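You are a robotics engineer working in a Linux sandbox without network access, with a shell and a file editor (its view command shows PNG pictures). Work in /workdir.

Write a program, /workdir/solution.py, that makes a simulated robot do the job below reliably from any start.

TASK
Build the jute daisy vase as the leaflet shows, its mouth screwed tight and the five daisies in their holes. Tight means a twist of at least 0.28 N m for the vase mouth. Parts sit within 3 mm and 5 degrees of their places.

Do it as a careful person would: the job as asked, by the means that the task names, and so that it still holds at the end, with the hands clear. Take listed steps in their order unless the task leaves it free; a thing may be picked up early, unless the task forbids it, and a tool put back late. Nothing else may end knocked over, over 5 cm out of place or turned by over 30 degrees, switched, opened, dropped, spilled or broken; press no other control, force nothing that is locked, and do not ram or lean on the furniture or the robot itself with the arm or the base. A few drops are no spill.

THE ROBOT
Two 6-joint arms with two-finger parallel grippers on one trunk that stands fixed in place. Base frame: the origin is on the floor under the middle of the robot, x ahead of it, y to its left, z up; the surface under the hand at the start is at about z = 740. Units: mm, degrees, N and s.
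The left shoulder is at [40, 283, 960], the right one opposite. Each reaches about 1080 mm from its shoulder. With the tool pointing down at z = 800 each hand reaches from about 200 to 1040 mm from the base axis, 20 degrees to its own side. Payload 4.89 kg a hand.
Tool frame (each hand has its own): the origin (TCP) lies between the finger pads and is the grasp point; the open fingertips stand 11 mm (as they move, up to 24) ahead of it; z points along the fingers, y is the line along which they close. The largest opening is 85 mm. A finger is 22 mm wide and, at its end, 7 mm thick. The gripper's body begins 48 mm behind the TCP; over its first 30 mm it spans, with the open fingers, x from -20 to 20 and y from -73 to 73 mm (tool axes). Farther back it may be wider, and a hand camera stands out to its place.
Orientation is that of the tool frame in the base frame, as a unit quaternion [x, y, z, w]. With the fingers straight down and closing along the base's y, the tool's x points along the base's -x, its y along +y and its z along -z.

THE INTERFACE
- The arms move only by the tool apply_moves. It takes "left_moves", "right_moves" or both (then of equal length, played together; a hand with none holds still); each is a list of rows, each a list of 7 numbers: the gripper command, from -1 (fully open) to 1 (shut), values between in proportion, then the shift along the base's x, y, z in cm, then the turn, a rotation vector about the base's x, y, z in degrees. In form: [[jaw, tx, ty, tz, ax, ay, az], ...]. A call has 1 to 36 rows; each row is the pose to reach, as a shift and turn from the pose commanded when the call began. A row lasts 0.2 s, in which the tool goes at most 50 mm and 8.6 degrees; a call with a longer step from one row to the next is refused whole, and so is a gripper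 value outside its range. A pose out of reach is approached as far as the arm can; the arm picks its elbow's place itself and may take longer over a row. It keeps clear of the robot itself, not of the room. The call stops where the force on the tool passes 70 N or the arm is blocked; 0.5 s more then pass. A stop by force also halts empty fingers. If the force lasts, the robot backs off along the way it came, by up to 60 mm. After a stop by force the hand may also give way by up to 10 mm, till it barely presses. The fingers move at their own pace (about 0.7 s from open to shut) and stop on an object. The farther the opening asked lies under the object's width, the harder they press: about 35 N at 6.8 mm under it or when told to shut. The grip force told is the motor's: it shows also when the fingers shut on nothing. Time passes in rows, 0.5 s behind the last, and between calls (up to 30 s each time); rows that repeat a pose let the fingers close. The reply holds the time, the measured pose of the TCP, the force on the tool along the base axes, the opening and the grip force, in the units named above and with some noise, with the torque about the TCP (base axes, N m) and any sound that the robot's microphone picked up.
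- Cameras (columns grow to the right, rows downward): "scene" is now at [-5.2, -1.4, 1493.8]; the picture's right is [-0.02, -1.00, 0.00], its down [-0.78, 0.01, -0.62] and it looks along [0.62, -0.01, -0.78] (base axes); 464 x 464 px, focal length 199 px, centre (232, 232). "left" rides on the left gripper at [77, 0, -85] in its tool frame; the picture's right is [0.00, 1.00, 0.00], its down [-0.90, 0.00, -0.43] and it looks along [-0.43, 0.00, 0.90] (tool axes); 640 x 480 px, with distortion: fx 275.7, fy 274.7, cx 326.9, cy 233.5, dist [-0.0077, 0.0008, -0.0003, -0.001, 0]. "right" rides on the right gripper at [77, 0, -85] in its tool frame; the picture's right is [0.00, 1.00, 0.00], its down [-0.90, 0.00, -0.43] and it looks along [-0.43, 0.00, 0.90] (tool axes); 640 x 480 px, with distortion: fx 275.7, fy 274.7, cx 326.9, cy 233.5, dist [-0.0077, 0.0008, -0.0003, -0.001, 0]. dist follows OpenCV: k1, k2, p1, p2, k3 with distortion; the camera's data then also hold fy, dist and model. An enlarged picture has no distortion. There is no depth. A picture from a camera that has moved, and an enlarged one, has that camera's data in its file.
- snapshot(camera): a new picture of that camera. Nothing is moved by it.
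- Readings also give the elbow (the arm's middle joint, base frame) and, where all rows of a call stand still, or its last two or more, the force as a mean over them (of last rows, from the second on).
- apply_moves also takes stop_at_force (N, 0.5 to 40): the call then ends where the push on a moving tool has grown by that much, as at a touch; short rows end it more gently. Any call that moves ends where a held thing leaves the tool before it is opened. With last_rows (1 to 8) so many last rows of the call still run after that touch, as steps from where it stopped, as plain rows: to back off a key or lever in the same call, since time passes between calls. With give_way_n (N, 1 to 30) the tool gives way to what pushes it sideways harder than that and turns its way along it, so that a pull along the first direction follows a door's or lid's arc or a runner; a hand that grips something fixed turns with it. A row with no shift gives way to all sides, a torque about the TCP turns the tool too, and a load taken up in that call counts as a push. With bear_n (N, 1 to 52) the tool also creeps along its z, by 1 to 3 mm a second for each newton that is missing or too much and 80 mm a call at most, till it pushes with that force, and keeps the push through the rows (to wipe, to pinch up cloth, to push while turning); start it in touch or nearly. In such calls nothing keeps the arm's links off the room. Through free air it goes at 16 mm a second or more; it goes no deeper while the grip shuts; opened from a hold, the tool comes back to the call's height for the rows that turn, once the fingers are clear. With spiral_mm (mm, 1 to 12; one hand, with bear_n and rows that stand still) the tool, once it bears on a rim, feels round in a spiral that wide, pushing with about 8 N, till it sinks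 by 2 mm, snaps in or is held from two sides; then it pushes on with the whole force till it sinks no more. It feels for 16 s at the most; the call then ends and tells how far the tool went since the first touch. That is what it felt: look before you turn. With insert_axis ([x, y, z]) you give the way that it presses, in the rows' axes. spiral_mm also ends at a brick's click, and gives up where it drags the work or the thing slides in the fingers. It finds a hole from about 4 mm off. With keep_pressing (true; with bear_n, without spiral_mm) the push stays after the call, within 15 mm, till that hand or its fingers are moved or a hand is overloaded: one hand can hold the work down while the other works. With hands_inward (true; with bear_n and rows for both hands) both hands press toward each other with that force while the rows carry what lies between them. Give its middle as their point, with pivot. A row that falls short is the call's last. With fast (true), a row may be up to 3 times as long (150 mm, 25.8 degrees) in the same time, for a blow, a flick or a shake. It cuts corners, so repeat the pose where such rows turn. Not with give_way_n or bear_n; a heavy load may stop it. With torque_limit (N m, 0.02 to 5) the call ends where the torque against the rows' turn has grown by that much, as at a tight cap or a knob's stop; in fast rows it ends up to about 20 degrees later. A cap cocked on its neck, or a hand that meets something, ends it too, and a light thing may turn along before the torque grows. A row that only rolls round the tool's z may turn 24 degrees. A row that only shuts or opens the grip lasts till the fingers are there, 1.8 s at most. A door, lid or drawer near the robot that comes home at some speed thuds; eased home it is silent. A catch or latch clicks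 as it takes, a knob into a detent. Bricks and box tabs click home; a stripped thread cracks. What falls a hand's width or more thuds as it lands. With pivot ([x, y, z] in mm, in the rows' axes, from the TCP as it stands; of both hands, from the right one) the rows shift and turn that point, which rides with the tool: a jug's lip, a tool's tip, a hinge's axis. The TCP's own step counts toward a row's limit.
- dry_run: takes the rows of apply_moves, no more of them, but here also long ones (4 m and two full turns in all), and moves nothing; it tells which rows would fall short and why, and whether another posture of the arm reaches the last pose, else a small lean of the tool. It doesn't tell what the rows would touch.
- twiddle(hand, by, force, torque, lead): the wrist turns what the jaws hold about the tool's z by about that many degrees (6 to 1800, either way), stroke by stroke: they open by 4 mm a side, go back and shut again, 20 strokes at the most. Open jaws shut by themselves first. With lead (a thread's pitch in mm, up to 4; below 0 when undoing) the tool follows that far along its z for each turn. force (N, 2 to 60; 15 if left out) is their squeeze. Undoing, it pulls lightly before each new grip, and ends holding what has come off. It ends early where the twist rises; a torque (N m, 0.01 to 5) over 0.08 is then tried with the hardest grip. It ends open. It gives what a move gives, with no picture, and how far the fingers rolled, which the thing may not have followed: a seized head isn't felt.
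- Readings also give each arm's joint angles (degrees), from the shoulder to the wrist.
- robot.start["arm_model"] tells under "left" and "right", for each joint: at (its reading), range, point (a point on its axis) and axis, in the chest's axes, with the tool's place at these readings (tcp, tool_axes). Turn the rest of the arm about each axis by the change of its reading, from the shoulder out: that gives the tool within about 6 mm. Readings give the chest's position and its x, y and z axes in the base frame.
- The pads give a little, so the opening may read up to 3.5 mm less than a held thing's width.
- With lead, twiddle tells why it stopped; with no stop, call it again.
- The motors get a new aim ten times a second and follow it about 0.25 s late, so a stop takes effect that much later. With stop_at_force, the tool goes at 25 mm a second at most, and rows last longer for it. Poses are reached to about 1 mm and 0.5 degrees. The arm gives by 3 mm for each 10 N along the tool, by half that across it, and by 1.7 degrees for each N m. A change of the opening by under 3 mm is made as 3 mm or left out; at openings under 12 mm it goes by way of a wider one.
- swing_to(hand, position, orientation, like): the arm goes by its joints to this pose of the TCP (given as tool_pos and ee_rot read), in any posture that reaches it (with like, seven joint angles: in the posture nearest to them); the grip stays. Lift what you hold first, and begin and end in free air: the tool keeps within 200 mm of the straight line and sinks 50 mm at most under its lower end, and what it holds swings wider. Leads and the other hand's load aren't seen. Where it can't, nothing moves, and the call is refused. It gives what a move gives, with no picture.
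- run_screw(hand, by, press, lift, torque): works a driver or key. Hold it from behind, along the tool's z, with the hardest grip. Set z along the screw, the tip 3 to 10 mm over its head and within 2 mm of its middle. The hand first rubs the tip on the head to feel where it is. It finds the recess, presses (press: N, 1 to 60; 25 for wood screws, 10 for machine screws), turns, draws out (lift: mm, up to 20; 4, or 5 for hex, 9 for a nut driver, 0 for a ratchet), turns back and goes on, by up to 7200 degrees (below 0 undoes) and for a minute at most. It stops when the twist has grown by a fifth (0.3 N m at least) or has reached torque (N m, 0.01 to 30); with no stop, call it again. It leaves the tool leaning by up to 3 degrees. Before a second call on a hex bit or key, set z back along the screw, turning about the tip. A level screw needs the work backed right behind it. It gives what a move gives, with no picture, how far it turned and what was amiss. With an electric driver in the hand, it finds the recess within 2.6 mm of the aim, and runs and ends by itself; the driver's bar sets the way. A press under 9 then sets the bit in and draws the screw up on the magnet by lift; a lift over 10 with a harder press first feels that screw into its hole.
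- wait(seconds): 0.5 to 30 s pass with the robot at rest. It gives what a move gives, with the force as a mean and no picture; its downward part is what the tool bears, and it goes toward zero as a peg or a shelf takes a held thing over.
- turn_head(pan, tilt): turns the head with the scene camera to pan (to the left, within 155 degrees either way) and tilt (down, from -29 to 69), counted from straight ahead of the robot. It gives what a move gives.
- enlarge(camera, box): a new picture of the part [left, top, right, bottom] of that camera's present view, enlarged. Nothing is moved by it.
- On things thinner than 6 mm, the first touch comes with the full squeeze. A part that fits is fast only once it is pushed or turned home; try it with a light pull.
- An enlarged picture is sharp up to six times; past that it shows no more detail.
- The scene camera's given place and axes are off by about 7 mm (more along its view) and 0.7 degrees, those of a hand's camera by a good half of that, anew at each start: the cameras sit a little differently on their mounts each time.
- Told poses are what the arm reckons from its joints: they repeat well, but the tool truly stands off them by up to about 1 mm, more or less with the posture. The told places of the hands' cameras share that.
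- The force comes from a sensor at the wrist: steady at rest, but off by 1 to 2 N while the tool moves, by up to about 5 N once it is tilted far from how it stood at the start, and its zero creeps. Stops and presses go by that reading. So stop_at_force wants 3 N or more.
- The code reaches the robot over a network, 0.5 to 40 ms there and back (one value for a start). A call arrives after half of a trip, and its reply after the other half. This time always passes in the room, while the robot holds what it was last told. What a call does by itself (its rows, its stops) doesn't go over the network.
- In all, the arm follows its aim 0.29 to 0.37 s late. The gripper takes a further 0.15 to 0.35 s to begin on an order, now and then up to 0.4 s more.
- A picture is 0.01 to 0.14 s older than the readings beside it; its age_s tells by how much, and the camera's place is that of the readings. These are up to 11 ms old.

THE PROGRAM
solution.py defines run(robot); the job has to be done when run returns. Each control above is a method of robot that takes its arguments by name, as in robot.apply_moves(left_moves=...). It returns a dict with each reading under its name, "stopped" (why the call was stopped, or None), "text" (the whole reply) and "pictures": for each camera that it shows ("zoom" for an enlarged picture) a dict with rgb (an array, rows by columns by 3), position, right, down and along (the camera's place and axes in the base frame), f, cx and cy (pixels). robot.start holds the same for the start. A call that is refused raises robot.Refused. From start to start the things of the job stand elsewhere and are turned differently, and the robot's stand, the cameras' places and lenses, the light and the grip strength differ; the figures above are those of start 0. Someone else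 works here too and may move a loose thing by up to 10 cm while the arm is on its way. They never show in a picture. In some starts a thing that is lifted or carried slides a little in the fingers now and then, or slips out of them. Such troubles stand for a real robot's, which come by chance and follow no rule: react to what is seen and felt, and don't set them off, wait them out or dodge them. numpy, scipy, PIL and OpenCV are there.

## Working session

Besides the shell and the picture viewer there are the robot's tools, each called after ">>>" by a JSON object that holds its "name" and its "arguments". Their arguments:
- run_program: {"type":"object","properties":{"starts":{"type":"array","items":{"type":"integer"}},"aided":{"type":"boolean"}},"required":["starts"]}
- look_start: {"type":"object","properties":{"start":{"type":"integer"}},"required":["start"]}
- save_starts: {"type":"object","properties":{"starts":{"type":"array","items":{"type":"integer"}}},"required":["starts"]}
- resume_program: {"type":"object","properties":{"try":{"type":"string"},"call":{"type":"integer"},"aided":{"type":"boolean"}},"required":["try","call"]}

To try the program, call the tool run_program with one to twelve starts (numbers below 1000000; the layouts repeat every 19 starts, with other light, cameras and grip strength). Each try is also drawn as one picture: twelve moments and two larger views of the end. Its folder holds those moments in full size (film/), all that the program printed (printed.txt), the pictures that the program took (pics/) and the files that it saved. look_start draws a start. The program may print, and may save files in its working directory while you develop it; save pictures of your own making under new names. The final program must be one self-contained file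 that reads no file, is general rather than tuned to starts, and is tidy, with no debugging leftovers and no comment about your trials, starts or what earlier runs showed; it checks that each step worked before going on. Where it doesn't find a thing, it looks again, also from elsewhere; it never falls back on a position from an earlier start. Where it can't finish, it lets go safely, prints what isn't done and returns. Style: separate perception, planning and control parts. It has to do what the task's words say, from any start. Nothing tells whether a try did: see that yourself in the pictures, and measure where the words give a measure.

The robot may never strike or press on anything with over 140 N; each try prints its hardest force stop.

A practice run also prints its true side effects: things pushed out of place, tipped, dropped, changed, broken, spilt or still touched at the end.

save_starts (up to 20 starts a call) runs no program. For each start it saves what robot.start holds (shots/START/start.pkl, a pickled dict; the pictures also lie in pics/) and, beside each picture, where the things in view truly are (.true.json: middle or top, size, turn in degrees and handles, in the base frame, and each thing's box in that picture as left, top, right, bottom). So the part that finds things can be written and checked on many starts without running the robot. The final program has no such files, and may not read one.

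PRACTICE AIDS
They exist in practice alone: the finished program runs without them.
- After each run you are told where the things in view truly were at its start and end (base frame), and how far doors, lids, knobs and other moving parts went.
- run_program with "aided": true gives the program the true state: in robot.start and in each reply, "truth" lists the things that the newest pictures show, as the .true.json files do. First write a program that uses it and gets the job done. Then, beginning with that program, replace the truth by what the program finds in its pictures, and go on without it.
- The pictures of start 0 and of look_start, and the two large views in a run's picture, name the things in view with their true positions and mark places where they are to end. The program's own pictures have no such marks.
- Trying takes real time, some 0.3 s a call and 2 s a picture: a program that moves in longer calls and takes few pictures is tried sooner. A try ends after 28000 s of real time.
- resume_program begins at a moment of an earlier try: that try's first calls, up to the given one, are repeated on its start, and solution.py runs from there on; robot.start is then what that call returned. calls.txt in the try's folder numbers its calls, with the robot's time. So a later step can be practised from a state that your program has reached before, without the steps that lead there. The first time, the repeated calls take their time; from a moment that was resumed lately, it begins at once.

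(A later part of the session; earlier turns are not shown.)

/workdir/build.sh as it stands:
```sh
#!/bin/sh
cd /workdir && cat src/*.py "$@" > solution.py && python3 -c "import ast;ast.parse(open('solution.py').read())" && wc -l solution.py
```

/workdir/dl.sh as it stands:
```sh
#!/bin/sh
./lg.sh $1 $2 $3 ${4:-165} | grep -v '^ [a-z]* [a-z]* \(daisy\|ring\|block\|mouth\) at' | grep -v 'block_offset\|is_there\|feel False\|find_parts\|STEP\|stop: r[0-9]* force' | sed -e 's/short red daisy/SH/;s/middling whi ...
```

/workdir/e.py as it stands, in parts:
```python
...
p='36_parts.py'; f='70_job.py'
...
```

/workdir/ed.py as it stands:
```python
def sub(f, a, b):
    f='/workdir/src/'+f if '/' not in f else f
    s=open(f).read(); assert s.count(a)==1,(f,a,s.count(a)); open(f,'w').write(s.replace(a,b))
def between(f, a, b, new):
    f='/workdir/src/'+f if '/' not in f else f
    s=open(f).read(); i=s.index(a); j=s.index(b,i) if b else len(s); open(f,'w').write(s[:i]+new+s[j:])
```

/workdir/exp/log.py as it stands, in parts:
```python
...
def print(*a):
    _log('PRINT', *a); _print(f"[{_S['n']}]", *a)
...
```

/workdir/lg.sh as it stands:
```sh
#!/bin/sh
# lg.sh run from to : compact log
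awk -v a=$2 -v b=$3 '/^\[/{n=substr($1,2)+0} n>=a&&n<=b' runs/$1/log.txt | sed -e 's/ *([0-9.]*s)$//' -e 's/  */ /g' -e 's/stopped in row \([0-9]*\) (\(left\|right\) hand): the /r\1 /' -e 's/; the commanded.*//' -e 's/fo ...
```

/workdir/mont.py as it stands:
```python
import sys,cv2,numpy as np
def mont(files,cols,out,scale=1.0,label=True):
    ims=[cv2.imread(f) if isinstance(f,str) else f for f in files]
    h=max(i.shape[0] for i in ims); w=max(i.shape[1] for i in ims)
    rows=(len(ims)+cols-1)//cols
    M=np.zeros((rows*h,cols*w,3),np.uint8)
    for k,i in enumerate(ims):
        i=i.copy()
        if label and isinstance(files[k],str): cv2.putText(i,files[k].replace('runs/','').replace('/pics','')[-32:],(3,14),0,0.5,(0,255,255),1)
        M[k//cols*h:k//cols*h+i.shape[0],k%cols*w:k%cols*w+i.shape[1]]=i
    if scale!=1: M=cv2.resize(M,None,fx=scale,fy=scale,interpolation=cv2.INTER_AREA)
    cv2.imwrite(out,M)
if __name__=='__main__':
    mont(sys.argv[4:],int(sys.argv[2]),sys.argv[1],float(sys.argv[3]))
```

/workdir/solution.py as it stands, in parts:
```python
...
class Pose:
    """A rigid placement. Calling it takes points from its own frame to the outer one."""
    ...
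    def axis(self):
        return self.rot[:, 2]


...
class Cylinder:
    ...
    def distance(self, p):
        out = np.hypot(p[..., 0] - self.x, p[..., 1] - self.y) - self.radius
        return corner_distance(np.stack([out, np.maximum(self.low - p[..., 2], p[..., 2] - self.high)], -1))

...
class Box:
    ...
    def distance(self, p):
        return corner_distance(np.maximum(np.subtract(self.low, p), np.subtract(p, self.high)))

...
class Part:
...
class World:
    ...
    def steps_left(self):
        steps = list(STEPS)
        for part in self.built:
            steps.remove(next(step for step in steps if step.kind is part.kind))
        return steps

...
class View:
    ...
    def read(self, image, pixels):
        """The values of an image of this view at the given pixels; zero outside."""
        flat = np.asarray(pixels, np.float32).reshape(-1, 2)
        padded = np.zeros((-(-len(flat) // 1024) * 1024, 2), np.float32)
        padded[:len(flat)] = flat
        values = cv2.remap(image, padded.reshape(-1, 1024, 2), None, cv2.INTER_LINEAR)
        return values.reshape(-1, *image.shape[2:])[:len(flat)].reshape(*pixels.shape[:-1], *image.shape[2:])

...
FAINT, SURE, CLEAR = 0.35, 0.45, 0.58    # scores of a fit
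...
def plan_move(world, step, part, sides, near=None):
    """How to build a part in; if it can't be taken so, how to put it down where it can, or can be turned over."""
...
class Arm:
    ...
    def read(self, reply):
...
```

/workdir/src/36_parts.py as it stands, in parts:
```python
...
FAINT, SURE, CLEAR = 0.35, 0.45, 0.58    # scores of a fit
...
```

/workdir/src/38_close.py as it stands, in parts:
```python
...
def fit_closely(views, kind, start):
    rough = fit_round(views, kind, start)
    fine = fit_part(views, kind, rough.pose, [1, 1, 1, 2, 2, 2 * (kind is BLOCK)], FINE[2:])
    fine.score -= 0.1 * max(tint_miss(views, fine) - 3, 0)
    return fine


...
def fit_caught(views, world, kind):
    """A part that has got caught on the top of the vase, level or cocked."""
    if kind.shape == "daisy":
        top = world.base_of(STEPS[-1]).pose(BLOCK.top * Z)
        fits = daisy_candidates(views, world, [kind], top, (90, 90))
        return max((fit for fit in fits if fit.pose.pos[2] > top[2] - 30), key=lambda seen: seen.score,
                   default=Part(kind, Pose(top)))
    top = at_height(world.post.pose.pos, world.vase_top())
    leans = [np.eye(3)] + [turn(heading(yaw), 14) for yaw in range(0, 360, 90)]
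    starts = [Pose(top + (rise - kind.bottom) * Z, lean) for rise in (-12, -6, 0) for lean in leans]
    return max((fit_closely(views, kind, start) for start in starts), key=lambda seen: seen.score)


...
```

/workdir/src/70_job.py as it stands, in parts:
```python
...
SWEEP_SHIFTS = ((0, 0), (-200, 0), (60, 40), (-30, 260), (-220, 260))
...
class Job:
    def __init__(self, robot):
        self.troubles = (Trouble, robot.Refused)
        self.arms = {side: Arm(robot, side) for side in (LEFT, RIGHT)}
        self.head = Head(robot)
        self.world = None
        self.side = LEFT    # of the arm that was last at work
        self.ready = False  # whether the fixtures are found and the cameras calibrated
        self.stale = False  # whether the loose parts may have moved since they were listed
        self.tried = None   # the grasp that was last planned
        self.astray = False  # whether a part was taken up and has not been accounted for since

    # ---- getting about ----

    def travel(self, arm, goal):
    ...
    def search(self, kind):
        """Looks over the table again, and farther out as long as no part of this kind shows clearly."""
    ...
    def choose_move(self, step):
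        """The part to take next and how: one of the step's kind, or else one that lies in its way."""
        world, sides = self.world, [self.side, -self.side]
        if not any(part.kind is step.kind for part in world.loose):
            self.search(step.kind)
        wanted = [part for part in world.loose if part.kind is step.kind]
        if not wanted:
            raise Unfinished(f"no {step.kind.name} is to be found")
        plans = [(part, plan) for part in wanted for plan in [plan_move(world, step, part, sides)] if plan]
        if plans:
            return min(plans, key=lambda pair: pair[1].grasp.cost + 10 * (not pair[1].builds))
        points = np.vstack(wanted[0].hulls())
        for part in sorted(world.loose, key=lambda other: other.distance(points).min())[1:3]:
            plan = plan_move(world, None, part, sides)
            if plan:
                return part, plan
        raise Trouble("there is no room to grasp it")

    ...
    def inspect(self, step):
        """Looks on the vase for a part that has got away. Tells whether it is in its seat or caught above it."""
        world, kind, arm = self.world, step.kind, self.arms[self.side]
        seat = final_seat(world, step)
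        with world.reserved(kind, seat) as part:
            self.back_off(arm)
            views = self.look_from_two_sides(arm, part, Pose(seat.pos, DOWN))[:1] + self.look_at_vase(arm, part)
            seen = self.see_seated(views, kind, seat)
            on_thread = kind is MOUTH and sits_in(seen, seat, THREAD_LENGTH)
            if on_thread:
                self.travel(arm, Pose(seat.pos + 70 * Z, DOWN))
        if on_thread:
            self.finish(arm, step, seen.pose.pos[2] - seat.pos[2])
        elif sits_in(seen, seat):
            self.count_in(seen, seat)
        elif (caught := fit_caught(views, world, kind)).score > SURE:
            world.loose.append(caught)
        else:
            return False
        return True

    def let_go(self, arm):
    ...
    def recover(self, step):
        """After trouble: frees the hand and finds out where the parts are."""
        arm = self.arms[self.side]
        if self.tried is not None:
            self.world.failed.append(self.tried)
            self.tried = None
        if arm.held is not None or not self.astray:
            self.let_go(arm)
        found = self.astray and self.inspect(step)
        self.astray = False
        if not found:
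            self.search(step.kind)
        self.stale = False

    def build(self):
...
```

>>> {"name": "run_program", "arguments": {"starts": [5,9,11,13,16,17], "aided": true}}

```text
start 5: the program ran to its end; ended at 625 s after 343 calls; force stops 0; side effects: none; picture: runs/030_start5/film.png
truly, at the start (base frame, mm): green wound ring middle [734.0, 354.0, 758.0], turned -56.0 degrees; cream wound ring middle [866.0, 245.0, 758.0], turned 167.0 degrees; red wound ring middle [868.0, 388.0, 758.0], turned -5.0 degrees; purple wound ring middle [749.0, 212.0, 758.0], turned 171.0 degrees; five-hole stem block middle [897.0, -180.0, 759.0], turned 11.0 degrees; short twine daisy middle [671.0, 148.0, 764.0], turned 121.0 degrees; short twine daisy middle [797.0, -99.0, 764.0], turned -170.0 degrees; middling twine daisy middle [870.0, 54.0, 755.0], turned -99.0 degrees; middling twine daisy middle [796.0, -271.0, 749.0], turned 31.0 degrees; tall twine daisy middle [913.0, -92.0, 752.0], turned -38.0 degrees; vase mouth middle [666.0, 17.0, 764.0], turned 63.0 degrees
truly, at the end (base frame, mm): green wound ring middle [775.0, 106.0, 774.0], turned -79.0 degrees; cream wound ring middle [774.0, 105.0, 793.0], turned 156.0 degrees; red wound ring middle [774.0, 106.0, 812.0], turned -28.0 degrees; beige wound ring middle [775.0, 106.0, 831.0], turned 38.0 degrees; purple wound ring middle [776.0, 105.0, 850.0], turned 154.0 degrees; five-hole stem block middle [900.0, -180.0, 759.0], turned 20.0 degrees; short twine daisy middle [603.0, 145.0, 749.0], turned 87.0 degrees; short twine daisy middle [797.0, -99.0, 764.0], turned -170.0 degrees; middling twine daisy middle [604.0, 23.0, 749.0], turned 94.0 degrees; middling twine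 daisy middle [796.0, -271.0, 749.0], turned 31.0 degrees; tall twine daisy middle [913.0, -92.0, 752.0], turned -38.0 degrees; vase mouth middle [775.0, 105.0, 875.0], turned -38.0 degrees
truly, parts that move: light switch rocker turns from -7 (shut) to 7 (open) degrees: 7 at the start, 7 to 7 on the way, 7 at the end
[197] The mouth is tight: it bore 0.86 N m.
[214] stem block: it slipped out of the fingers; looking again.
[342] Stopped, as the stem block could not be built in. Not built in: stem block, short red daisy, short red daisy, middling white daisy, middling white daisy, tall pink daisy.

start 9: the program ran to its end; ended at 735 s after 394 calls; force stops 0; side effects: none; picture: runs/030_start9/film.png
truly, at the start (base frame, mm): green wound ring middle [620.0, 245.0, 758.0], turned -90.0 degrees; cream wound ring middle [743.0, 167.0, 758.0], turned -30.0 degrees; red wound ring middle [678.0, 347.0, 758.0], turned -159.0 degrees; beige wound ring middle [715.0, 255.0, 758.0], turned -90.0 degrees; purple wound ring middle [579.0, 40.0, 758.0], turned -111.0 degrees; five-hole stem block middle [554.0, -159.0, 759.0], turned 103.0 degrees; short twine daisy middle [785.0, -211.0, 764.0], turned -114.0 degrees; short twine daisy middle [760.0, 56.0, 764.0], turned 179.0 degrees; middling twine daisy middle [703.0, -137.0, 758.0], turned -4.0 degrees; middling twine daisy middle [664.0, -206.0, 758.0], turned 76.0 degrees; tall twine daisy middle [780.0, -36.0, 761.0], turned 178.0 degrees; vase mouth middle [575.0, -47.0, 764.0], turned -134.0 degrees; vase foot middle [675.0, 55.0, 812.0], turned -90.0 degrees; project board middle [675.0, 55.0, 756.0], turned -90.0 degrees
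truly, at the end (base frame, mm): green wound ring middle [675.0, 55.0, 774.0], turned -108.0 degrees; cream wound ring middle [676.0, 55.0, 793.0], turned -44.0 degrees; red wound ring middle [674.0, 55.0, 812.0], turned 158.0 degrees; beige wound ring middle [675.0, 56.0, 831.0], turned -129.0 degrees; purple wound ring middle [675.0, 55.0, 850.0], turned -124.0 degrees; five-hole stem block middle [586.0, -151.0, 774.0], turned 103.0 degrees; short twine daisy middle [785.0, -211.0, 764.0], turned -114.0 degrees; short twine daisy middle [508.0, 50.0, 749.0], turned -123.0 degrees; middling twine daisy middle [499.0, 218.0, 749.0], turned 24.0 degrees; middling twine daisy middle [664.0, -206.0, 758.0], turned 76.0 degrees; tall twine daisy middle [507.0, -105.0, 752.0], turned -92.0 degrees; vase mouth middle [675.0, 55.0, 875.0], turned 165.0 degrees
[86] red ring: it slipped out of the fingers; looking again.
[248] The mouth is tight: it bore 1.21 N m.
[264] stem block: it slipped out of the fingers; looking again.
[393] Stopped, as the stem block could not be built in. Not built in: stem block, short red daisy, short red daisy, middling white daisy, middling white daisy, tall pink daisy.

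start 11: the program ran to its end; ended at 667 s after 426 calls; force stops 0; side effects: none; picture: runs/030_start11/film.png
truly, at the start (base frame, mm): green wound ring middle [533.0, 236.0, 758.0], turned 87.0 degrees; cream wound ring middle [714.0, 156.0, 758.0], turned 47.0 degrees; red wound ring middle [652.0, 360.0, 758.0], turned -133.0 degrees; beige wound ring middle [665.0, 255.0, 758.0], turned -90.0 degrees; purple wound ring middle [575.0, 165.0, 758.0], turned -90.0 degrees; five-hole stem block middle [572.0, -195.0, 762.0], turned -111.0 degrees; short twine daisy middle [524.0, -202.0, 756.0], turned -162.0 degrees; short twine daisy middle [731.0, 228.0, 764.0], turned -156.0 degrees; middling twine daisy middle [636.0, -21.0, 758.0], turned -97.0 degrees; middling twine daisy middle [672.0, -302.0, 749.0], turned 98.0 degrees; tall twine daisy middle [728.0, -54.0, 761.0], turned -176.0 degrees; vase mouth middle [523.0, -70.0, 764.0], turned 73.0 degrees; vase foot middle [625.0, 55.0, 812.0], turned -90.0 degrees; project board middle [625.0, 55.0, 756.0], turned -90.0 degrees; vase leaflet middle [909.0, 88.0, 873.0], turned -91.0 degrees
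truly, at the end (base frame, mm): green wound ring middle [624.0, 55.0, 774.0], turned 61.0 degrees; cream wound ring middle [624.0, 56.0, 793.0], turned 33.0 degrees; red wound ring middle [625.0, 56.0, 812.0], turned -175.0 degrees; beige wound ring middle [625.0, 56.0, 831.0], turned -120.0 degrees; purple wound ring middle [625.0, 54.0, 850.0], turned -120.0 degrees; five-hole stem block middle [626.0, 55.0, 889.0], turned -90.0 degrees; short twine daisy middle [626.0, 37.0, 908.0], turned 134.0 degrees; short twine daisy middle [625.0, 74.0, 908.0], turned -4.0 degrees; middling twine daisy middle [607.0, 57.0, 919.0], turned -168.0 degrees; middling twine daisy middle [647.0, 57.0, 919.0], turned 171.0 degrees; tall twine daisy middle [628.0, 54.0, 931.0], turned 162.0 degrees; vase mouth middle [625.0, 55.0, 875.0], turned 13.0 degrees
[214] The mouth is tight: it bore 0.81 N m.
[280] short red daisy: it slipped out of the fingers; looking again.
[425] The vase is built.

start 13: the program ran to its end; ended at 756 s after 459 calls; force stops 0; side effects: none; picture: runs/030_start13/film.png
truly, at the start (base frame, mm): green wound ring middle [741.0, 506.0, 754.0], turned 124.0 degrees; cream wound ring middle [825.0, 265.0, 758.0], turned -90.0 degrees; red wound ring middle [824.0, 439.0, 758.0], turned -73.0 degrees; beige wound ring middle [835.0, 356.0, 758.0], turned -7.0 degrees; purple wound ring middle [690.0, 250.0, 758.0], turned -39.0 degrees; five-hole stem block middle [774.0, -151.0, 762.0], turned -77.0 degrees; short twine daisy middle [686.0, 145.0, 764.0], turned -65.0 degrees; short twine daisy middle [882.0, 39.0, 764.0], turned -66.0 degrees; middling twine daisy middle [790.0, 5.0, 758.0], turned -171.0 degrees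; middling twine daisy middle [843.0, -238.0, 749.0], turned -100.0 degrees; tall twine daisy middle [901.0, 203.0, 757.0], turned -152.0 degrees; vase mouth middle [653.0, 49.0, 761.0], turned -102.0 degrees; vase foot middle [775.0, 155.0, 812.0], turned -90.0 degrees
truly, at the end (base frame, mm): green wound ring middle [775.0, 155.0, 774.0], turned 83.0 degrees; cream wound ring middle [775.0, 156.0, 793.0], turned -105.0 degrees; red wound ring middle [775.0, 155.0, 812.0], turned -103.0 degrees; beige wound ring middle [776.0, 155.0, 831.0], turned -28.0 degrees; purple wound ring middle [775.0, 156.0, 850.0], turned -67.0 degrees; five-hole stem block middle [775.0, 155.0, 889.0], turned -89.0 degrees; short twine daisy middle [776.0, 135.0, 908.0], turned -21.0 degrees; short twine daisy middle [776.0, 174.0, 908.0], turned -11.0 degrees; middling twine daisy middle [756.0, 156.0, 919.0], turned -166.0 degrees; middling twine daisy middle [796.0, 154.0, 919.0], turned 178.0 degrees; tall twine daisy middle [775.0, 157.0, 931.0], turned 112.0 degrees; vase mouth middle [775.0, 155.0, 875.0], turned -172.0 degrees
[30] green ring: it has been moved; looking again.
[253] The mouth is tight: it bore 0.81 N m.
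[458] The vase is built.

start 16: the program ran to its end; ended at 638 s after 391 calls; force stops 0; side effects: none; picture: runs/030_start16/film.png
truly, at the start (base frame, mm): green wound ring middle [677.0, 307.0, 758.0], turned 123.0 degrees; cream wound ring middle [679.0, 92.0, 758.0], turned -102.0 degrees; red wound ring middle [585.0, 275.0, 758.0], turned -90.0 degrees; beige wound ring middle [665.0, 205.0, 758.0], turned -90.0 degrees; purple wound ring middle [530.0, 123.0, 758.0], turned 110.0 degrees; five-hole stem block middle [569.0, -175.0, 762.0], turned 84.0 degrees; short twine daisy middle [734.0, -285.0, 754.0], turned 147.0 degrees; short twine daisy middle [734.0, -20.0, 754.0], turned 60.0 degrees; middling twine daisy middle [667.0, -74.0, 758.0], turned 134.0 degrees; middling twine daisy middle [661.0, -336.0, 753.0], turned 45.0 degrees; tall twine daisy middle [740.0, -129.0, 757.0], turned -159.0 degrees; vase mouth middle [551.0, -89.0, 764.0], turned -176.0 degrees; vase foot middle [625.0, 5.0, 812.0], turned -90.0 degrees; project board middle [625.0, 5.0, 756.0], turned -90.0 degrees
truly, at the end (base frame, mm): green wound ring middle [625.0, 5.0, 774.0], turned 87.0 degrees; cream wound ring middle [626.0, 5.0, 793.0], turned -117.0 degrees; red wound ring middle [626.0, 5.0, 812.0], turned -116.0 degrees; beige wound ring middle [626.0, 5.0, 831.0], turned -122.0 degrees; purple wound ring middle [626.0, 5.0, 850.0], turned 87.0 degrees; five-hole stem block middle [624.0, 5.0, 889.0], turned 89.0 degrees; short twine daisy middle [625.0, 25.0, 908.0], turned -6.0 degrees; short twine daisy middle [624.0, -14.0, 908.0], turned 159.0 degrees; middling twine daisy middle [606.0, 7.0, 919.0], turned 131.0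 degrees; middling twine daisy middle [645.0, 6.0, 919.0], turned 164.0 degrees; tall twine daisy middle [626.0, 4.0, 931.0], turned 141.0 degrees; vase mouth middle [625.0, 5.0, 875.0], turned 115.0 degrees
[205] The mouth is tight: it bore 0.95 N m.
[390] The vase is built.

start 17: the program ran to its end; ended at 741 s after 447 calls; force stops 0; side effects: none; picture: runs/030_start17/film.png
truly, at the start (base frame, mm): green wound ring middle [648.0, 350.0, 758.0], turned -29.0 degrees; cream wound ring middle [764.0, 263.0, 758.0], turned -15.0 degrees; red wound ring middle [731.0, 481.0, 758.0], turned -90.0 degrees; beige wound ring middle [765.0, 355.0, 758.0], turned -90.0 degrees; purple wound ring middle [645.0, 267.0, 758.0], turned -168.0 degrees; five-hole stem block middle [637.0, -100.0, 762.0], turned -12.0 degrees; short twine daisy middle [743.0, -233.0, 749.0], turned -119.0 degrees; short twine daisy middle [825.0, -22.0, 764.0], turned -14.0 degrees; middling twine daisy middle [810.0, 99.0, 758.0], turned -171.0 degrees; middling twine daisy middle [748.0, -108.0, 758.0], turned -180.0 degrees; tall twine daisy middle [731.0, -43.0, 761.0], turned 178.0 degrees; vase mouth middle [675.0, 40.0, 764.0], turned -90.0 degrees; vase foot middle [725.0, 155.0, 812.0], turned -90.0 degrees; project board middle [725.0, 155.0, 756.0], turned -90.0 degrees
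truly, at the end (base frame, mm): green wound ring middle [725.0, 155.0, 774.0], turned -59.0 degrees; cream wound ring middle [724.0, 156.0, 793.0], turned -25.0 degrees; red wound ring middle [725.0, 155.0, 812.0], turned -129.0 degrees; beige wound ring middle [725.0, 155.0, 831.0], turned -119.0 degrees; purple wound ring middle [725.0, 156.0, 850.0], turned 167.0 degrees; five-hole stem block middle [724.0, 156.0, 889.0], turned 0.0 degrees; short twine daisy middle [723.0, 176.0, 908.0], turned 162.0 degrees; short twine daisy middle [725.0, 137.0, 908.0], turned 179.0 degrees; middling twine daisy middle [745.0, 157.0, 919.0], turned -45.0 degrees; middling twine daisy middle [706.0, 157.0, 919.0], turned -82.0 degrees; tall twine daisy middle [726.0, 158.0, 931.0], turned -167.0 degrees; vase mouth middle [725.0, 155.0, 875.0], turned -151.0 degrees
[205] The mouth is tight: it bore 0.84 N m.
[345] middling white daisy: it slipped out of the fingers; looking again.
[446] The vase is built.
```

```bash
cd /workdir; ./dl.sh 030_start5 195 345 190
```

```text
[196 364] wind_up 0.86
[197 365] PRINT The mouth is tight: it bore 0.86 N m.
[200 367] fit_built vase mouth at [775.53 105.15 873.53] tilt 0.6 score 0.71 err [0.53 0.15 -1.47] tt 0 off [0.63 -0.21 -1.47]
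[200 367] pm stem block side -1 builds False slant 20 lean 10 w 50.3 cost 1.4
[205 377] refit stem block at [896.71 -180.7 759.28] tilt 15.3 score 0.98 err [-0.29 -0.7 0.28] tt 15 moved 1.1
[205 377] pm stem block side -1 builds True slant 20 lean 10 w 50.3 cost 4.0
[211 386] grip True gap 49.9 of 50.3 squeeze 33.8
[213 389] stop: r5 held thing left the tool
[214 390] PRINT stem block: it slipped out of the fingers; looking again.
[221 396] fit_built stem block at [774.79 104.72 890.8] tilt 0.7 score 0.08 err [-125.21 284.72 131.8] tt 14 off [-0.74 -0.42 1.8]
[221 396] fit_caught stem block at [775.86 104.25 885.12] tilt 158.5 score 0.55 err [-124.14 284.25 126.12] tt 14
[221 396] pm None
[221 396] pm MI side -1 builds False slant 70 lean 11 w 4.6 cost 5.4
[225 408] refit MI at [837.36 61.45 763.73] tilt 76.1 score 0.82 err [0.66 -0.34 0.35] tt 76 moved 2.9
[225 408] pm MI side -1 builds False slant 70 lean 11 w 4.6 cost 5.1
[231 418] grip True gap 3.5 of 4.6 squeeze 33.5
[237 433] pm None
[237 433] pm SH side -1 builds False slant 90 lean 1 w 4.6 cost 2.0
[241 443] refit SH at [691.11 158.28 764.21] tilt 88.7 score 0.69 err [-0.63 -1.78 -0.34] tt 90 moved 2.2
[241 443] pm SH side -1 builds False slant 100 lean 11 w 29.0 cost 1.8
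[247 454] grip True gap 23.2 of 29.0 squeeze 8.9
[252 462] pm None
[252 462] pm SH side -1 builds False slant 80 lean 4 w 29.0 cost 0.6
[256 470] refit SH at [627.04 145.69 755.13] tilt 74.4 score 0.76 err [-1.08 -0.74 -0.33] tt 75 moved 1.0
[256 470] pm SH side -1 builds False slant 80 lean 6 w 29.0 cost 0.7
[262 480] grip True gap 23.2 of 29.0 squeeze 8.7
[267 488] pm None
[267 488] pm SH side -1 builds False slant 80 lean 4 w 29.0 cost 0.6
[271 496] refit SH at [626.09 144.07 755.01] tilt 74.5 score 0.75 err [-1.04 -0.85 -0.4] tt 75 moved 1.3
[271 496] pm SH side -1 builds False slant 80 lean 6 w 29.0 cost 0.7
[277 506] grip True gap 22.7 of 29.0 squeeze 8.0
[282 514] pm None
[282 514] pm SH side -1 builds False slant 80 lean 4 w 29.0 cost 0.6
[286 522] refit SH at [626.1 144.27 755.11] tilt 74.3 score 0.76 err [-0.99 -0.42 -0.39] tt 75 moved 1.1
[286 522] pm SH side -1 builds False slant 80 lean 6 w 29.0 cost 0.7
[292 532] grip True gap 23.2 of 29.0 squeeze 6.5
[297 540] pm None
[297 540] pm SH side -1 builds False slant 80 lean 4 w 29.0 cost 0.6
[301 548] refit SH at [626.38 144.87 755.38] tilt 74.2 score 0.76 err [-0.72 -0.89 -0.14] tt 75 moved 0.4
[301 548] pm SH side -1 builds False slant 80 lean 6 w 29.0 cost 0.7
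[307 560] grip True gap 22.7 of 29.0 squeeze 7.6
[312 568] pm None
[312 568] pm SH side -1 builds False slant 80 lean 4 w 29.0 cost 0.6
[316 576] refit SH at [625.77 144.1 755.27] tilt 74.2 score 0.76 err [-1.33 -0.87 -0.26] tt 75 moved 1.3
[316 576] pm SH side -1 builds False slant 80 lean 6 w 29.0 cost 0.7
[322 587] grip True gap 23.2 of 29.0 squeeze 6.8
[327 594] pm None
[327 594] pm SH side -1 builds False slant 80 lean 4 w 29.0 cost 0.6
[331 603] refit SH at [626.41 144.3 754.48] tilt 74.3 score 0.77 err [-0.7 -0.48 -1.] tt 75 moved 1.4
[331 603] pm SH side -1 builds False slant 80 lean 6 w 29.0 cost 0.8
[337 612] grip True gap 22.7 of 29.0 squeeze 7.7
[342 620] PRINT Stopped, as the stem block could not be built in. Not built in: stem block, SH, short red daisy, MI, middling white daisy, TA.
```

```bash
cd /workdir && ./dl.sh 030_start9 246 395 190
```

```text
[247 451] wind_up 1.21
[248 452] PRINT The mouth is tight: it bore 1.21 N m.
[251 454] fit_built vase mouth at [675.66 55.15 874.14] tilt 0.7 score 0.81 err [0.66 0.15 -0.86] tt 0 off [0.33 -0.03 -0.86]
[251 454] pm stem block side 1 builds True slant 0 lean 16 w 50.3 cost 0.3
[255 462] refit stem block at [553.9 -159.34 758.43] tilt 15.8 score 0.95 err [0.9 -0.34 -0.57] tt 15 moved 0.6
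[255 462] pm stem block side 1 builds True slant 0 lean 16 w 50.3 cost 0.3
[261 472] grip True gap 50.4 of 50.3 squeeze 37.1
[263 476] stop: r8 held thing left the tool
[263 476] >> heard: thud
[264 478] PRINT stem block: it slipped out of the fingers; looking again.
[271 482] fit_built stem block at [675.14 54.36 888.14] tilt 4.2 score 0.13 err [89.14 205.36 114.14] tt 90 off [-0.52 -0.78 -0.86]
[271 482] fit_caught stem block at [678.65 54.74 880.08] tilt 161.9 score 0.59 err [92.65 205.74 106.08] tt 90
[271 482] pm None
[271 482] pm SH side 1 builds False slant -80 lean 16 w 29.0 cost 2.9
[275 495] refit SH at [761.22 79.07 761.67] tilt 92.6 score 0.75 err [0.92 -0.9 -1.25] tt 90 moved 1.1
[275 495] pm SH side 1 builds False slant -80 lean 16 w 29.0 cost 3.4
[281 506] grip True gap 22.8 of 29.0 squeeze 13.7
[287 518] pm None
[287 518] pm TA side 1 builds False slant -80 lean 0 w 42.0 cost 0.6
[291 531] refit TA at [780.32 10.36 768.44] tilt 79.5 score 0.75 err [0.58 0.14 -1.09] tt 79 moved 1.2
[291 531] pm TA side 1 builds False slant -80 lean 0 w 42.0 cost 0.7
[297 545] grip True gap 32.5 of 42.0 squeeze 11.7
[302 556] pm None
[302 556] pm MI side 1 builds False slant 90 lean 22 w 9.0 cost 3.4
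[306 563] refit MI at [702.8 -171. 762.23] tilt 81.9 score 0.77 err [0.36 0.65 -0.73] tt 80 moved 1.1
[306 563] pm MI side 1 builds False slant 90 lean 22 w 9.0 cost 3.4
[312 573] grip True gap 6.8 of 9.0 squeeze 42.4
[318 583] pm None
[318 583] pm SH side 1 builds False slant -80 lean 4 w 29.0 cost 0.4
[322 595] refit SH at [498.97 71.38 753.25] tilt 77.3 score 0.77 err [0.75 -0.85 -1.04] tt 75 moved 2.5
[322 595] pm SH side 1 builds False slant -80 lean 3 w 29.0 cost 0.7
[328 605] grip True gap 23.2 of 29.0 squeeze 11.6
[333 614] pm None
[333 614] pm SH side 1 builds False slant -80 lean 4 w 29.0 cost 0.4
[337 623] refit SH at [488.82 61.98 752.78] tilt 78.0 score 0.73 err [1.11 -0.83 -1.2] tt 75 moved 3.0
[337 623] pm SH side 1 builds False slant -80 lean 2 w 29.0 cost 0.8
[343 634] grip True gap 23.2 of 29.0 squeeze 11.3
[348 642] pm None
[348 642] pm SH side 1 builds False slant -80 lean 4 w 29.0 cost 0.4
[352 652] refit SH at [499.24 71.77 752.37] tilt 77.8 score 0.75 err [0.81 -0.64 -1.68] tt 75 moved 3.3
[352 652] pm SH side 1 builds False slant -80 lean 2 w 29.0 cost 0.8
[358 664] grip True gap 22.8 of 29.0 squeeze 12.0
[363 673] pm None
[363 673] pm SH side 1 builds False slant -80 lean 4 w 29.0 cost 0.4
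[367 682] refit SH at [492.62 59.99 753.21] tilt 77.7 score 0.71 err [1.81 0.07 -0.89] tt 75 moved 5.1
[367 682] pm SH side 1 builds False slant -80 lean 2 w 29.0 cost 0.7
[373 693] grip True gap 22.8 of 29.0 squeeze 13.8
[378 702] pm None
[378 702] pm SH side 1 builds False slant -80 lean 4 w 29.0 cost 0.4
[382 712] refit SH at [500. 72.83 752.59] tilt 77.7 score 0.76 err [1.18 -0.78 -1.51] tt 75 moved 3.5
[382 712] pm SH side 1 builds False slant -80 lean 2 w 29.0 cost 0.8
[388 723] grip True gap 22.8 of 29.0 squeeze 11.7
[393 732] PRINT Stopped, as the stem block could not be built in. Not built in: stem block, SH, short red daisy, MI, middling white daisy, TA.
```

```bash
cd /workdir && cat ed.py d.py && python3 - <<'E'
from ed import *
f='src/70_job.py'
between(f,'    def search(self, kind):','        for shift in SWEEP_SHIFTS:','''    def search(self, kind, glimpsed=()):
        """Looks over the table again, and farther out as long as no part of this kind shows clearly."""
        for part in self.world.loose:
            part.score = FAINT
        self.world.loose += glimpsed
''')
E
sed -n 108,122p src/70_job.py
```

```text
def sub(f, a, b):
    f='/workdir/src/'+f if '/' not in f else f
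    s=open(f).read(); assert s.count(a)==1,(f,a,s.count(a)); open(f,'w').write(s.replace(a,b))
def between(f, a, b, new):
    f='/workdir/src/'+f if '/' not in f else f
    s=open(f).read(); i=s.index(a); j=s.index(b,i) if b else len(s); open(f,'w').write(s[:i]+new+s[j:])
# dev helpers: load the dev build without running
import pickle,sys,glob,os,subprocess
src=''.join(open(f).read() for f in sorted(glob.glob('/workdir/src/*.py')))
exec(compile(src,'all','exec'))
_l=open('/workdir/exp/log.py').read()
exec(_l[_l.index('_KINDS ='):_l.index('_RESUME = None')])
np.set_printoptions(precision=2, suppress=True, linewidth=200)
def load(f):
    a,r,t=pickle.load(open(f,'rb')); return _unpack(a),_unpack(r),t
def draw(view,parts,cols=((255,0,255),(0,255,255),(0,0,255),(0,255,0))):
    im=np.ascontiguousarray((view.rgb*(0.55+0.45*view.valid[...,None]))[...,::-1].astype(np.uint8))
    for p,c in zip(parts,list(cols)*9):
        e=outline_of(p.kind,p.pose.local(view.pose.pos))
        for q in view.project(p.pose(e[:,:3])): cv2.circle(im,tuple(int(v*16) for v in np.clip(q,-9e3,9e3)),16,c,-1,cv2.LINE_AA,4)
    return im
from mont import mont
unpack=_unpack
def state(f):
    w,side,cams=pickle.load(open(f,"rb")); return _unpack(w)
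import json
def picture(f):
    j=json.load(open(f[:-4]+'.json')); j['rgb']=cv2.imread(f)[...,::-1]; return j
def cams(f):
    c=pickle.load(open(f,"rb"))[2]; return {k:Camera(k,_unpack(v[0]),v[1]) for k,v in c.items()}
        world.leaflet = world.leaflet or find_leaflet(views, world.board)
        wanted = [step.kind for step in world.steps_left()]
        centre, reach = world.board([shift[0] - 25, 0, 0]), (245, 500 + shift[1])
        found = find_parts(views, replace(world, loose=[]), wanted, centre, reach, lost)
        world.loose = choose(found + world.loose, wanted)

    def search(self, kind, glimpsed=()):
        """Looks over the table again, and farther out as long as no part of this kind shows clearly."""
        for part in self.world.loose:
            part.score = FAINT
        self.world.loose += glimpsed
        for shift in SWEEP_SHIFTS:
            self.list_parts(self.sweep(shift), shift, kind)
            if any(part.kind is kind and part.score > SURE for part in self.world.loose):
                return
```

```bash
cd /workdir && grep -H fit_caught runs/0[23]*/log.txt | sed -e 's/  */ /g' | cut -c1-170; echo; for r in runs/02[4-7]* runs/030*; do grep -B4 'slipped out' $r/log.txt | grep -v '^--' | awk -v r=$r '{print r": "$0}' | sed -e 's/  */ /g' | cut -c6-110 | grep -v 'feel\|block_off\|is_there\|fit_base'; done
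```

```text
runs/026_start3/log.txt:[231 400] fit_caught stem block at [627.85 -46.13 881.12] tilt 17.2 score 0.35 err [ 6.85 192.87 119.12] true tilt 0 yaw -52.0 (1.5s)
runs/027_start1/log.txt:[505 771] fit_caught middling white daisy at [770.42 109.26 948.22] tilt 44.4 score 0.35 err [51.46 59.83 4.2 ] true tilt 4 yaw 177.0 (0.4s)
runs/027_start6/log.txt:[299 504] fit_caught short red daisy at [623.84 177.87 910.66] tilt 133.5 score 0.00 err [-66.83 35.88 19.19] true tilt 3 yaw 168.0 (0.2s)
runs/027_start8/log.txt:[311 529] fit_caught short red daisy at [737.69 78.3 901.58] tilt 94.0 score 0.00 err [-21.6 -27.81 -4.76] true tilt 3 yaw 147.0 (0.7s)
runs/027_start9/log.txt:[118 191] fit_caught beige ring at [672.55 54.64 875.66] tilt 20.7 score 0.27 err [-41.45 -75.36 100.66] true tilt 90 yaw 176.0 (1.4s)
runs/030_start11/log.txt:[287 467] fit_caught short red daisy at [596.06 40.21 899.46] tilt 148.7 score 0.00 err [-36.8 12.9 11.96] true tilt 0 yaw 133.0 (0.3s)
runs/030_start17/log.txt:[352 588] fit_caught middling white daisy at [755.74 183.39 969.96] tilt 45.6 score 0.33 err [35.84 35.96 26.48] true tilt 3 yaw -42.0 (0.7s)
runs/030_start5/log.txt:[221 396] fit_caught stem block at [775.86 104.25 885.12] tilt 158.5 score 0.55 err [-124.14 284.25 126.12] true tilt 14 yaw 20.0 (1.5s)
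runs/030_start9/log.txt:[93 152] fit_caught red ring at [672.37 54.6 877.68] tilt 13.7 score -0.08 err [ -6.63 -292.4 119.68] true tilt 0 yaw -164.0 (1.2s)
runs/030_start9/log.txt:[271 482] fit_caught stem block at [678.65 54.74 880.08] tilt 161.9 score 0.59 err [ 92.65 205.74 106.08] true tilt 90 yaw 103.0 (1.6s)

024_start14: [134 256] grip True gap 46.4 of 55.0 squeeze 10.0
024_start14: [137 260] stop: stopped in row 5 (left hand): the held thing left the tool; the commanded po
024_start14: [137 260] >> heard: thud
024_start14: [138 262] PRINT cream ring: it slipped out of the fingers; looking again.
026_start3: [221 390] grip True gap 50.4 of 50.3 squeeze 22.3
026_start3: [223 394] stop: stopped in row 10 (right hand): the held thing left the tool; the commanded p
026_start3: [223 394] >> heard: thud
026_start3: [224 396] PRINT stem block: it slipped out of the fingers; looking again.
026_start3: [404 678] grip True gap 23.1 of 29.0 squeeze 8.2
026_start3: [406 682] stop: stopped in row 11 (right hand): the held thing left the tool; the commanded p
026_start3: [406 682] >> heard: thud
026_start3: [407 683] PRINT middling white daisy: it slipped out of the fingers; looking again.
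026_start7: [707 1169] fit_held_daisy middling white daisy at [ 744.56 6.39 1021.19] tilt 16.4 score 0.13
026_start7: [707 1169] PRINT middling white daisy: it can't be made out in the fingers; looking again.
026_start7: [708 1175] stop: stopped in row 24 (left hand): the held thing left the tool; the commanded p
026_start7: [709 1176] PRINT middling white daisy: it slipped out of the fingers; looking again.
027_start1: [496 762] PRINT middling white daisy: it does not go in; looking again.
027_start1: [497 766] stop: stopped in row 16 (right hand): the held thing left the tool; the commanded p
027_start1: [497 766] >> heard: thud
027_start1: [498 767] PRINT middling white daisy: it slipped out of the fingers; looking again.
027_start6: [289 495] grip True gap 22.8 of 29.0 squeeze 10.6
027_start6: [291 498] stop: stopped in row 4 (left hand): the held thing left the tool; the commanded pos
027_start6: [292 499] PRINT short red daisy: it slipped out of the fingers; looking again.
027_start8: [301 519] grip True gap 22.9 of 29.0 squeeze 8.3
027_start8: [303 524] stop: stopped in row 10 (right hand): the held thing left the tool; the commanded p
027_start8: [303 524] >> heard: thud
027_start8: [304 525] PRINT short red daisy: it slipped out of the fingers; looking again.
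027_start9: [108 180] grip True gap 44.5 of 52.0 squeeze 22.6
027_start9: [110 184] stop: stopped in row 13 (left hand): the held thing left the tool; the commanded po
027_start9: [110 184] >> heard: thud
027_start9: [111 186] PRINT beige ring: it slipped out of the fingers; looking again.
030_start11: [277 457] grip True gap 22.9 of 29.0 squeeze 9.1
030_start11: [279 460] stop: stopped in row 8 (left hand): the held thing left the tool; the commanded po
030_start11: [280 462] PRINT short red daisy: it slipped out of the fingers; looking again.
030_start17: [342 577] grip True gap 22.8 of 29.0 squeeze 6.0
030_start17: [344 581] stop: stopped in row 9 (left hand): the held thing left the tool; the commanded po
030_start17: [345 582] PRINT middling white daisy: it slipped out of the fingers; looking again.
030_start5: [211 386] grip True gap 49.9 of 50.3 squeeze 33.8
030_start5: [213 389] stop: stopped in row 5 (right hand): the held thing left the tool; the commanded po
030_start5: [214 390] PRINT stem block: it slipped out of the fingers; looking again.
030_start9: [83 143] grip True gap 50.4 of 59.0 squeeze 22.7
030_start9: [85 146] stop: stopped in row 5 (left hand): the held thing left the tool; the commanded pose
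030_start9: [86 147] PRINT red ring: it slipped out of the fingers; looking again.
030_start9: [261 472] grip True gap 50.4 of 50.3 squeeze 37.1
030_start9: [263 476] stop: stopped in row 8 (left hand): the held thing left the tool; the commanded pos
030_start9: [263 476] >> heard: thud
030_start9: [264 478] PRINT stem block: it slipped out of the fingers; looking again.
```

```bash
cd /workdir && python3 - <<'E'
from ed import *
f='70_job.py'
sub(f,'''        """Looks on the vase for a part that has got away. Tells whether it is in its seat or caught above it."""''',
'''        """Looks for a part that has got away: in its seat first, then on the vase and on the table."""''')
sub(f,'''        elif (caught := fit_caught(views, world, kind)).score > SURE:
            world.loose.append(caught)
        else:
            return False
        return True
''','''        else:
            self.astray = False
            self.search(kind, [caught for caught in [fit_caught(views, world, kind)] if caught.score > SURE])
''')
sub(f,'''        found = self.astray and self.inspect(step)
        self.astray = False
        if not found:
            self.search(step.kind)
''','''        if self.astray:
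            self.inspect(step)
        else:
            self.search(step.kind)
''')
sub(f,'''            plan = plan_move(world, None, part, sides)
            if plan:
                return part, plan
''','''            if part.distance(points).min() < 60 and (plan := plan_move(world, None, part, sides)):
                return part, plan
''')
f='38_close.py'
sub(f,'''    return max((fit_closely(views, kind, start) for start in starts), key=lambda seen: seen.score)
''','''    fits = [fit_closely(views, kind, start) for start in starts]
    return max((fit for fit in fits if fit.pose.axis[2] > 0), key=lambda seen: seen.score, default=Part(kind, Pose(top)))
''')
E
cat > exp/x_astray.py <<'E'

_ts2 = Job.take_stock
def _ts3(s):
    _ts2(s)
    k = s.world.steps_left()[0].kind
    s.world.loose = [p for p in s.world.loose if p.kind is not k]
    s.stale = s.astray = True
    s.side = _SIDE
Job.take_stock = _ts3
E
cat > resa.sh <<'E'
#!/bin/sh
# resa.sh runs/NNN_startS STATECALL CALL SIDE : resume just after a slip
cd /workdir && ./build.sh exp/log.py exp/x_astray.py && python3 -c "
import base64,sys
print('\n_SIDE = $4\n_RESUME = (%d, %r)' % ($3, base64.b64encode(open('$1/s%03d.pkl' % $2,'rb').read())))" >> solution.py
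E
chmod +x resa.sh; ./resa.sh runs/030_start9 251 264 1; sed -n 260,266p runs/030_start9/calls.txt | cut -c1-150
```

```text
2279 solution.py
260 471.2 s apply_moves
261 472.3 s apply_moves
262 474.0 s apply_moves
263 476.2 s apply_moves
264 477.5 s apply_moves
265 478.8 s apply_moves
266 480.6 s apply_moves
```

>>> {"name": "resume_program", "arguments": {"try": "030_start9", "call": 264, "aided": true}}

```text
start 9: the program ran to its end; ended at 944 s after 274 calls; force stops 0; side effects: none; picture: runs/031_start9/film.png
truly, at the start (base frame, mm): green wound ring middle [620.0, 245.0, 758.0], turned -90.0 degrees; cream wound ring middle [743.0, 167.0, 758.0], turned -30.0 degrees; red wound ring middle [678.0, 347.0, 758.0], turned -159.0 degrees; beige wound ring middle [715.0, 255.0, 758.0], turned -90.0 degrees; purple wound ring middle [579.0, 40.0, 758.0], turned -111.0 degrees; five-hole stem block middle [554.0, -159.0, 759.0], turned 103.0 degrees; short twine daisy middle [785.0, -211.0, 764.0], turned -114.0 degrees; short twine daisy middle [760.0, 56.0, 764.0], turned 179.0 degrees; middling twine daisy middle [703.0, -137.0, 758.0], turned -4.0 degrees; middling twine daisy middle [664.0, -206.0, 758.0], turned 76.0 degrees; tall twine daisy middle [780.0, -36.0, 761.0], turned 178.0 degrees; vase mouth middle [575.0, -47.0, 764.0], turned -134.0 degrees; vase foot middle [675.0, 55.0, 812.0], turned -90.0 degrees; project board middle [675.0, 55.0, 756.0], turned -90.0 degrees
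truly, at the end (base frame, mm): green wound ring middle [675.0, 55.0, 774.0], turned -108.0 degrees; cream wound ring middle [676.0, 55.0, 793.0], turned -44.0 degrees; red wound ring middle [674.0, 55.0, 812.0], turned 158.0 degrees; beige wound ring middle [675.0, 56.0, 831.0], turned -129.0 degrees; purple wound ring middle [675.0, 55.0, 850.0], turned -124.0 degrees; five-hole stem block middle [675.0, 55.0, 889.0], turned 89.0 degrees; short twine daisy middle [676.0, 37.0, 908.0], turned 141.0 degrees; short twine daisy middle [676.0, 75.0, 908.0], turned -3.0 degrees; middling twine daisy middle [658.0, 57.0, 919.0], turned 109.0 degrees; middling twine daisy middle [696.0, 56.0, 919.0], turned 168.0 degrees; tall twine daisy middle [678.0, 56.0, 931.0], turned -19.0 degrees; vase mouth middle [675.0, 55.0, 875.0], turned 165.0 degrees
[537] The vase is built.
```

```bash
cd /workdir && ./dl.sh 031_start9 264 345 190
```

```text
[274 484] fit_built stem block at [675.15 54.83 888.16] tilt 3.5 score 0.15 err [89.15 205.83 114.16] tt 90 off [-0.51 -0.32 -0.84]
[274 484] fit_caught stem block at [675.33 55.18 890.] tilt 0.0 score 0.00 err [89.33 206.18 116.] tt 90
 stem block at [863.47 42.93 763.03] tilt 45.9 score 0.43 err [277.47 193.93 -10.97] tt 90
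 stem block at [587.12 -151.9 773.53] tilt 89.6 score 0.75 err [1.12 -0.9 -0.47] tt 90
[308 570] pm stem block side -1 builds False slant 50 lean 40 w 50.3 cost 2.3
[313 602] refit stem block at [586.68 -151.85 774.08] tilt 89.9 score 0.99 err [0.68 -0.85 0.08] tt 90 moved 0.7
[313 602] pm stem block side -1 builds False slant 50 lean 40 w 50.3 cost 2.3
[319 611] grip True gap 50.0 of 50.3 squeeze 36.9
[324 622] pm stem block side -1 builds True slant 0 lean 0 w 50.3 cost 0.1
[328 629] refit stem block at [506. 53.79 752.4] tilt 0.1 score 0.87 err [0. -0.21 -0.6] tt 0 moved 5.3
[328 629] pm stem block side -1 builds True slant 0 lean 0 w 50.3 cost 0.1
[334 640] grip True gap 50.0 of 50.3 squeeze 42.6
[337 645] fit_base right vase mouth shift [-0.39 -0.42 0.] score 0.86
[337 645] fit_held stem block at [734.27 63.34 917.77] tilt 0.3 score 0.97 err [0.27 -0.66 -0.23] tt 0 slid [-0.27 -0.07 -0.07] turned [0.05 -0.03 0.1]
[341 651] feel True left [0.35 0.03 1.57] F [-0.1 -0.6 0.8] gap 50.0 sq 42.2
[345 654] fit_built stem block at [674.9 54.5 888.65] tilt 0.5 score 0.77 err [-0.1 -0.5 -0.35] tt 0 off [-0.36 -0.23 -0.35]
[345 654] pm SH side -1 builds True slant 80 lean 15 w 29.0 cost 8.9
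[345 654] pm SH side 1 builds True slant 70 lean 23 w 29.0 cost 4.2
```

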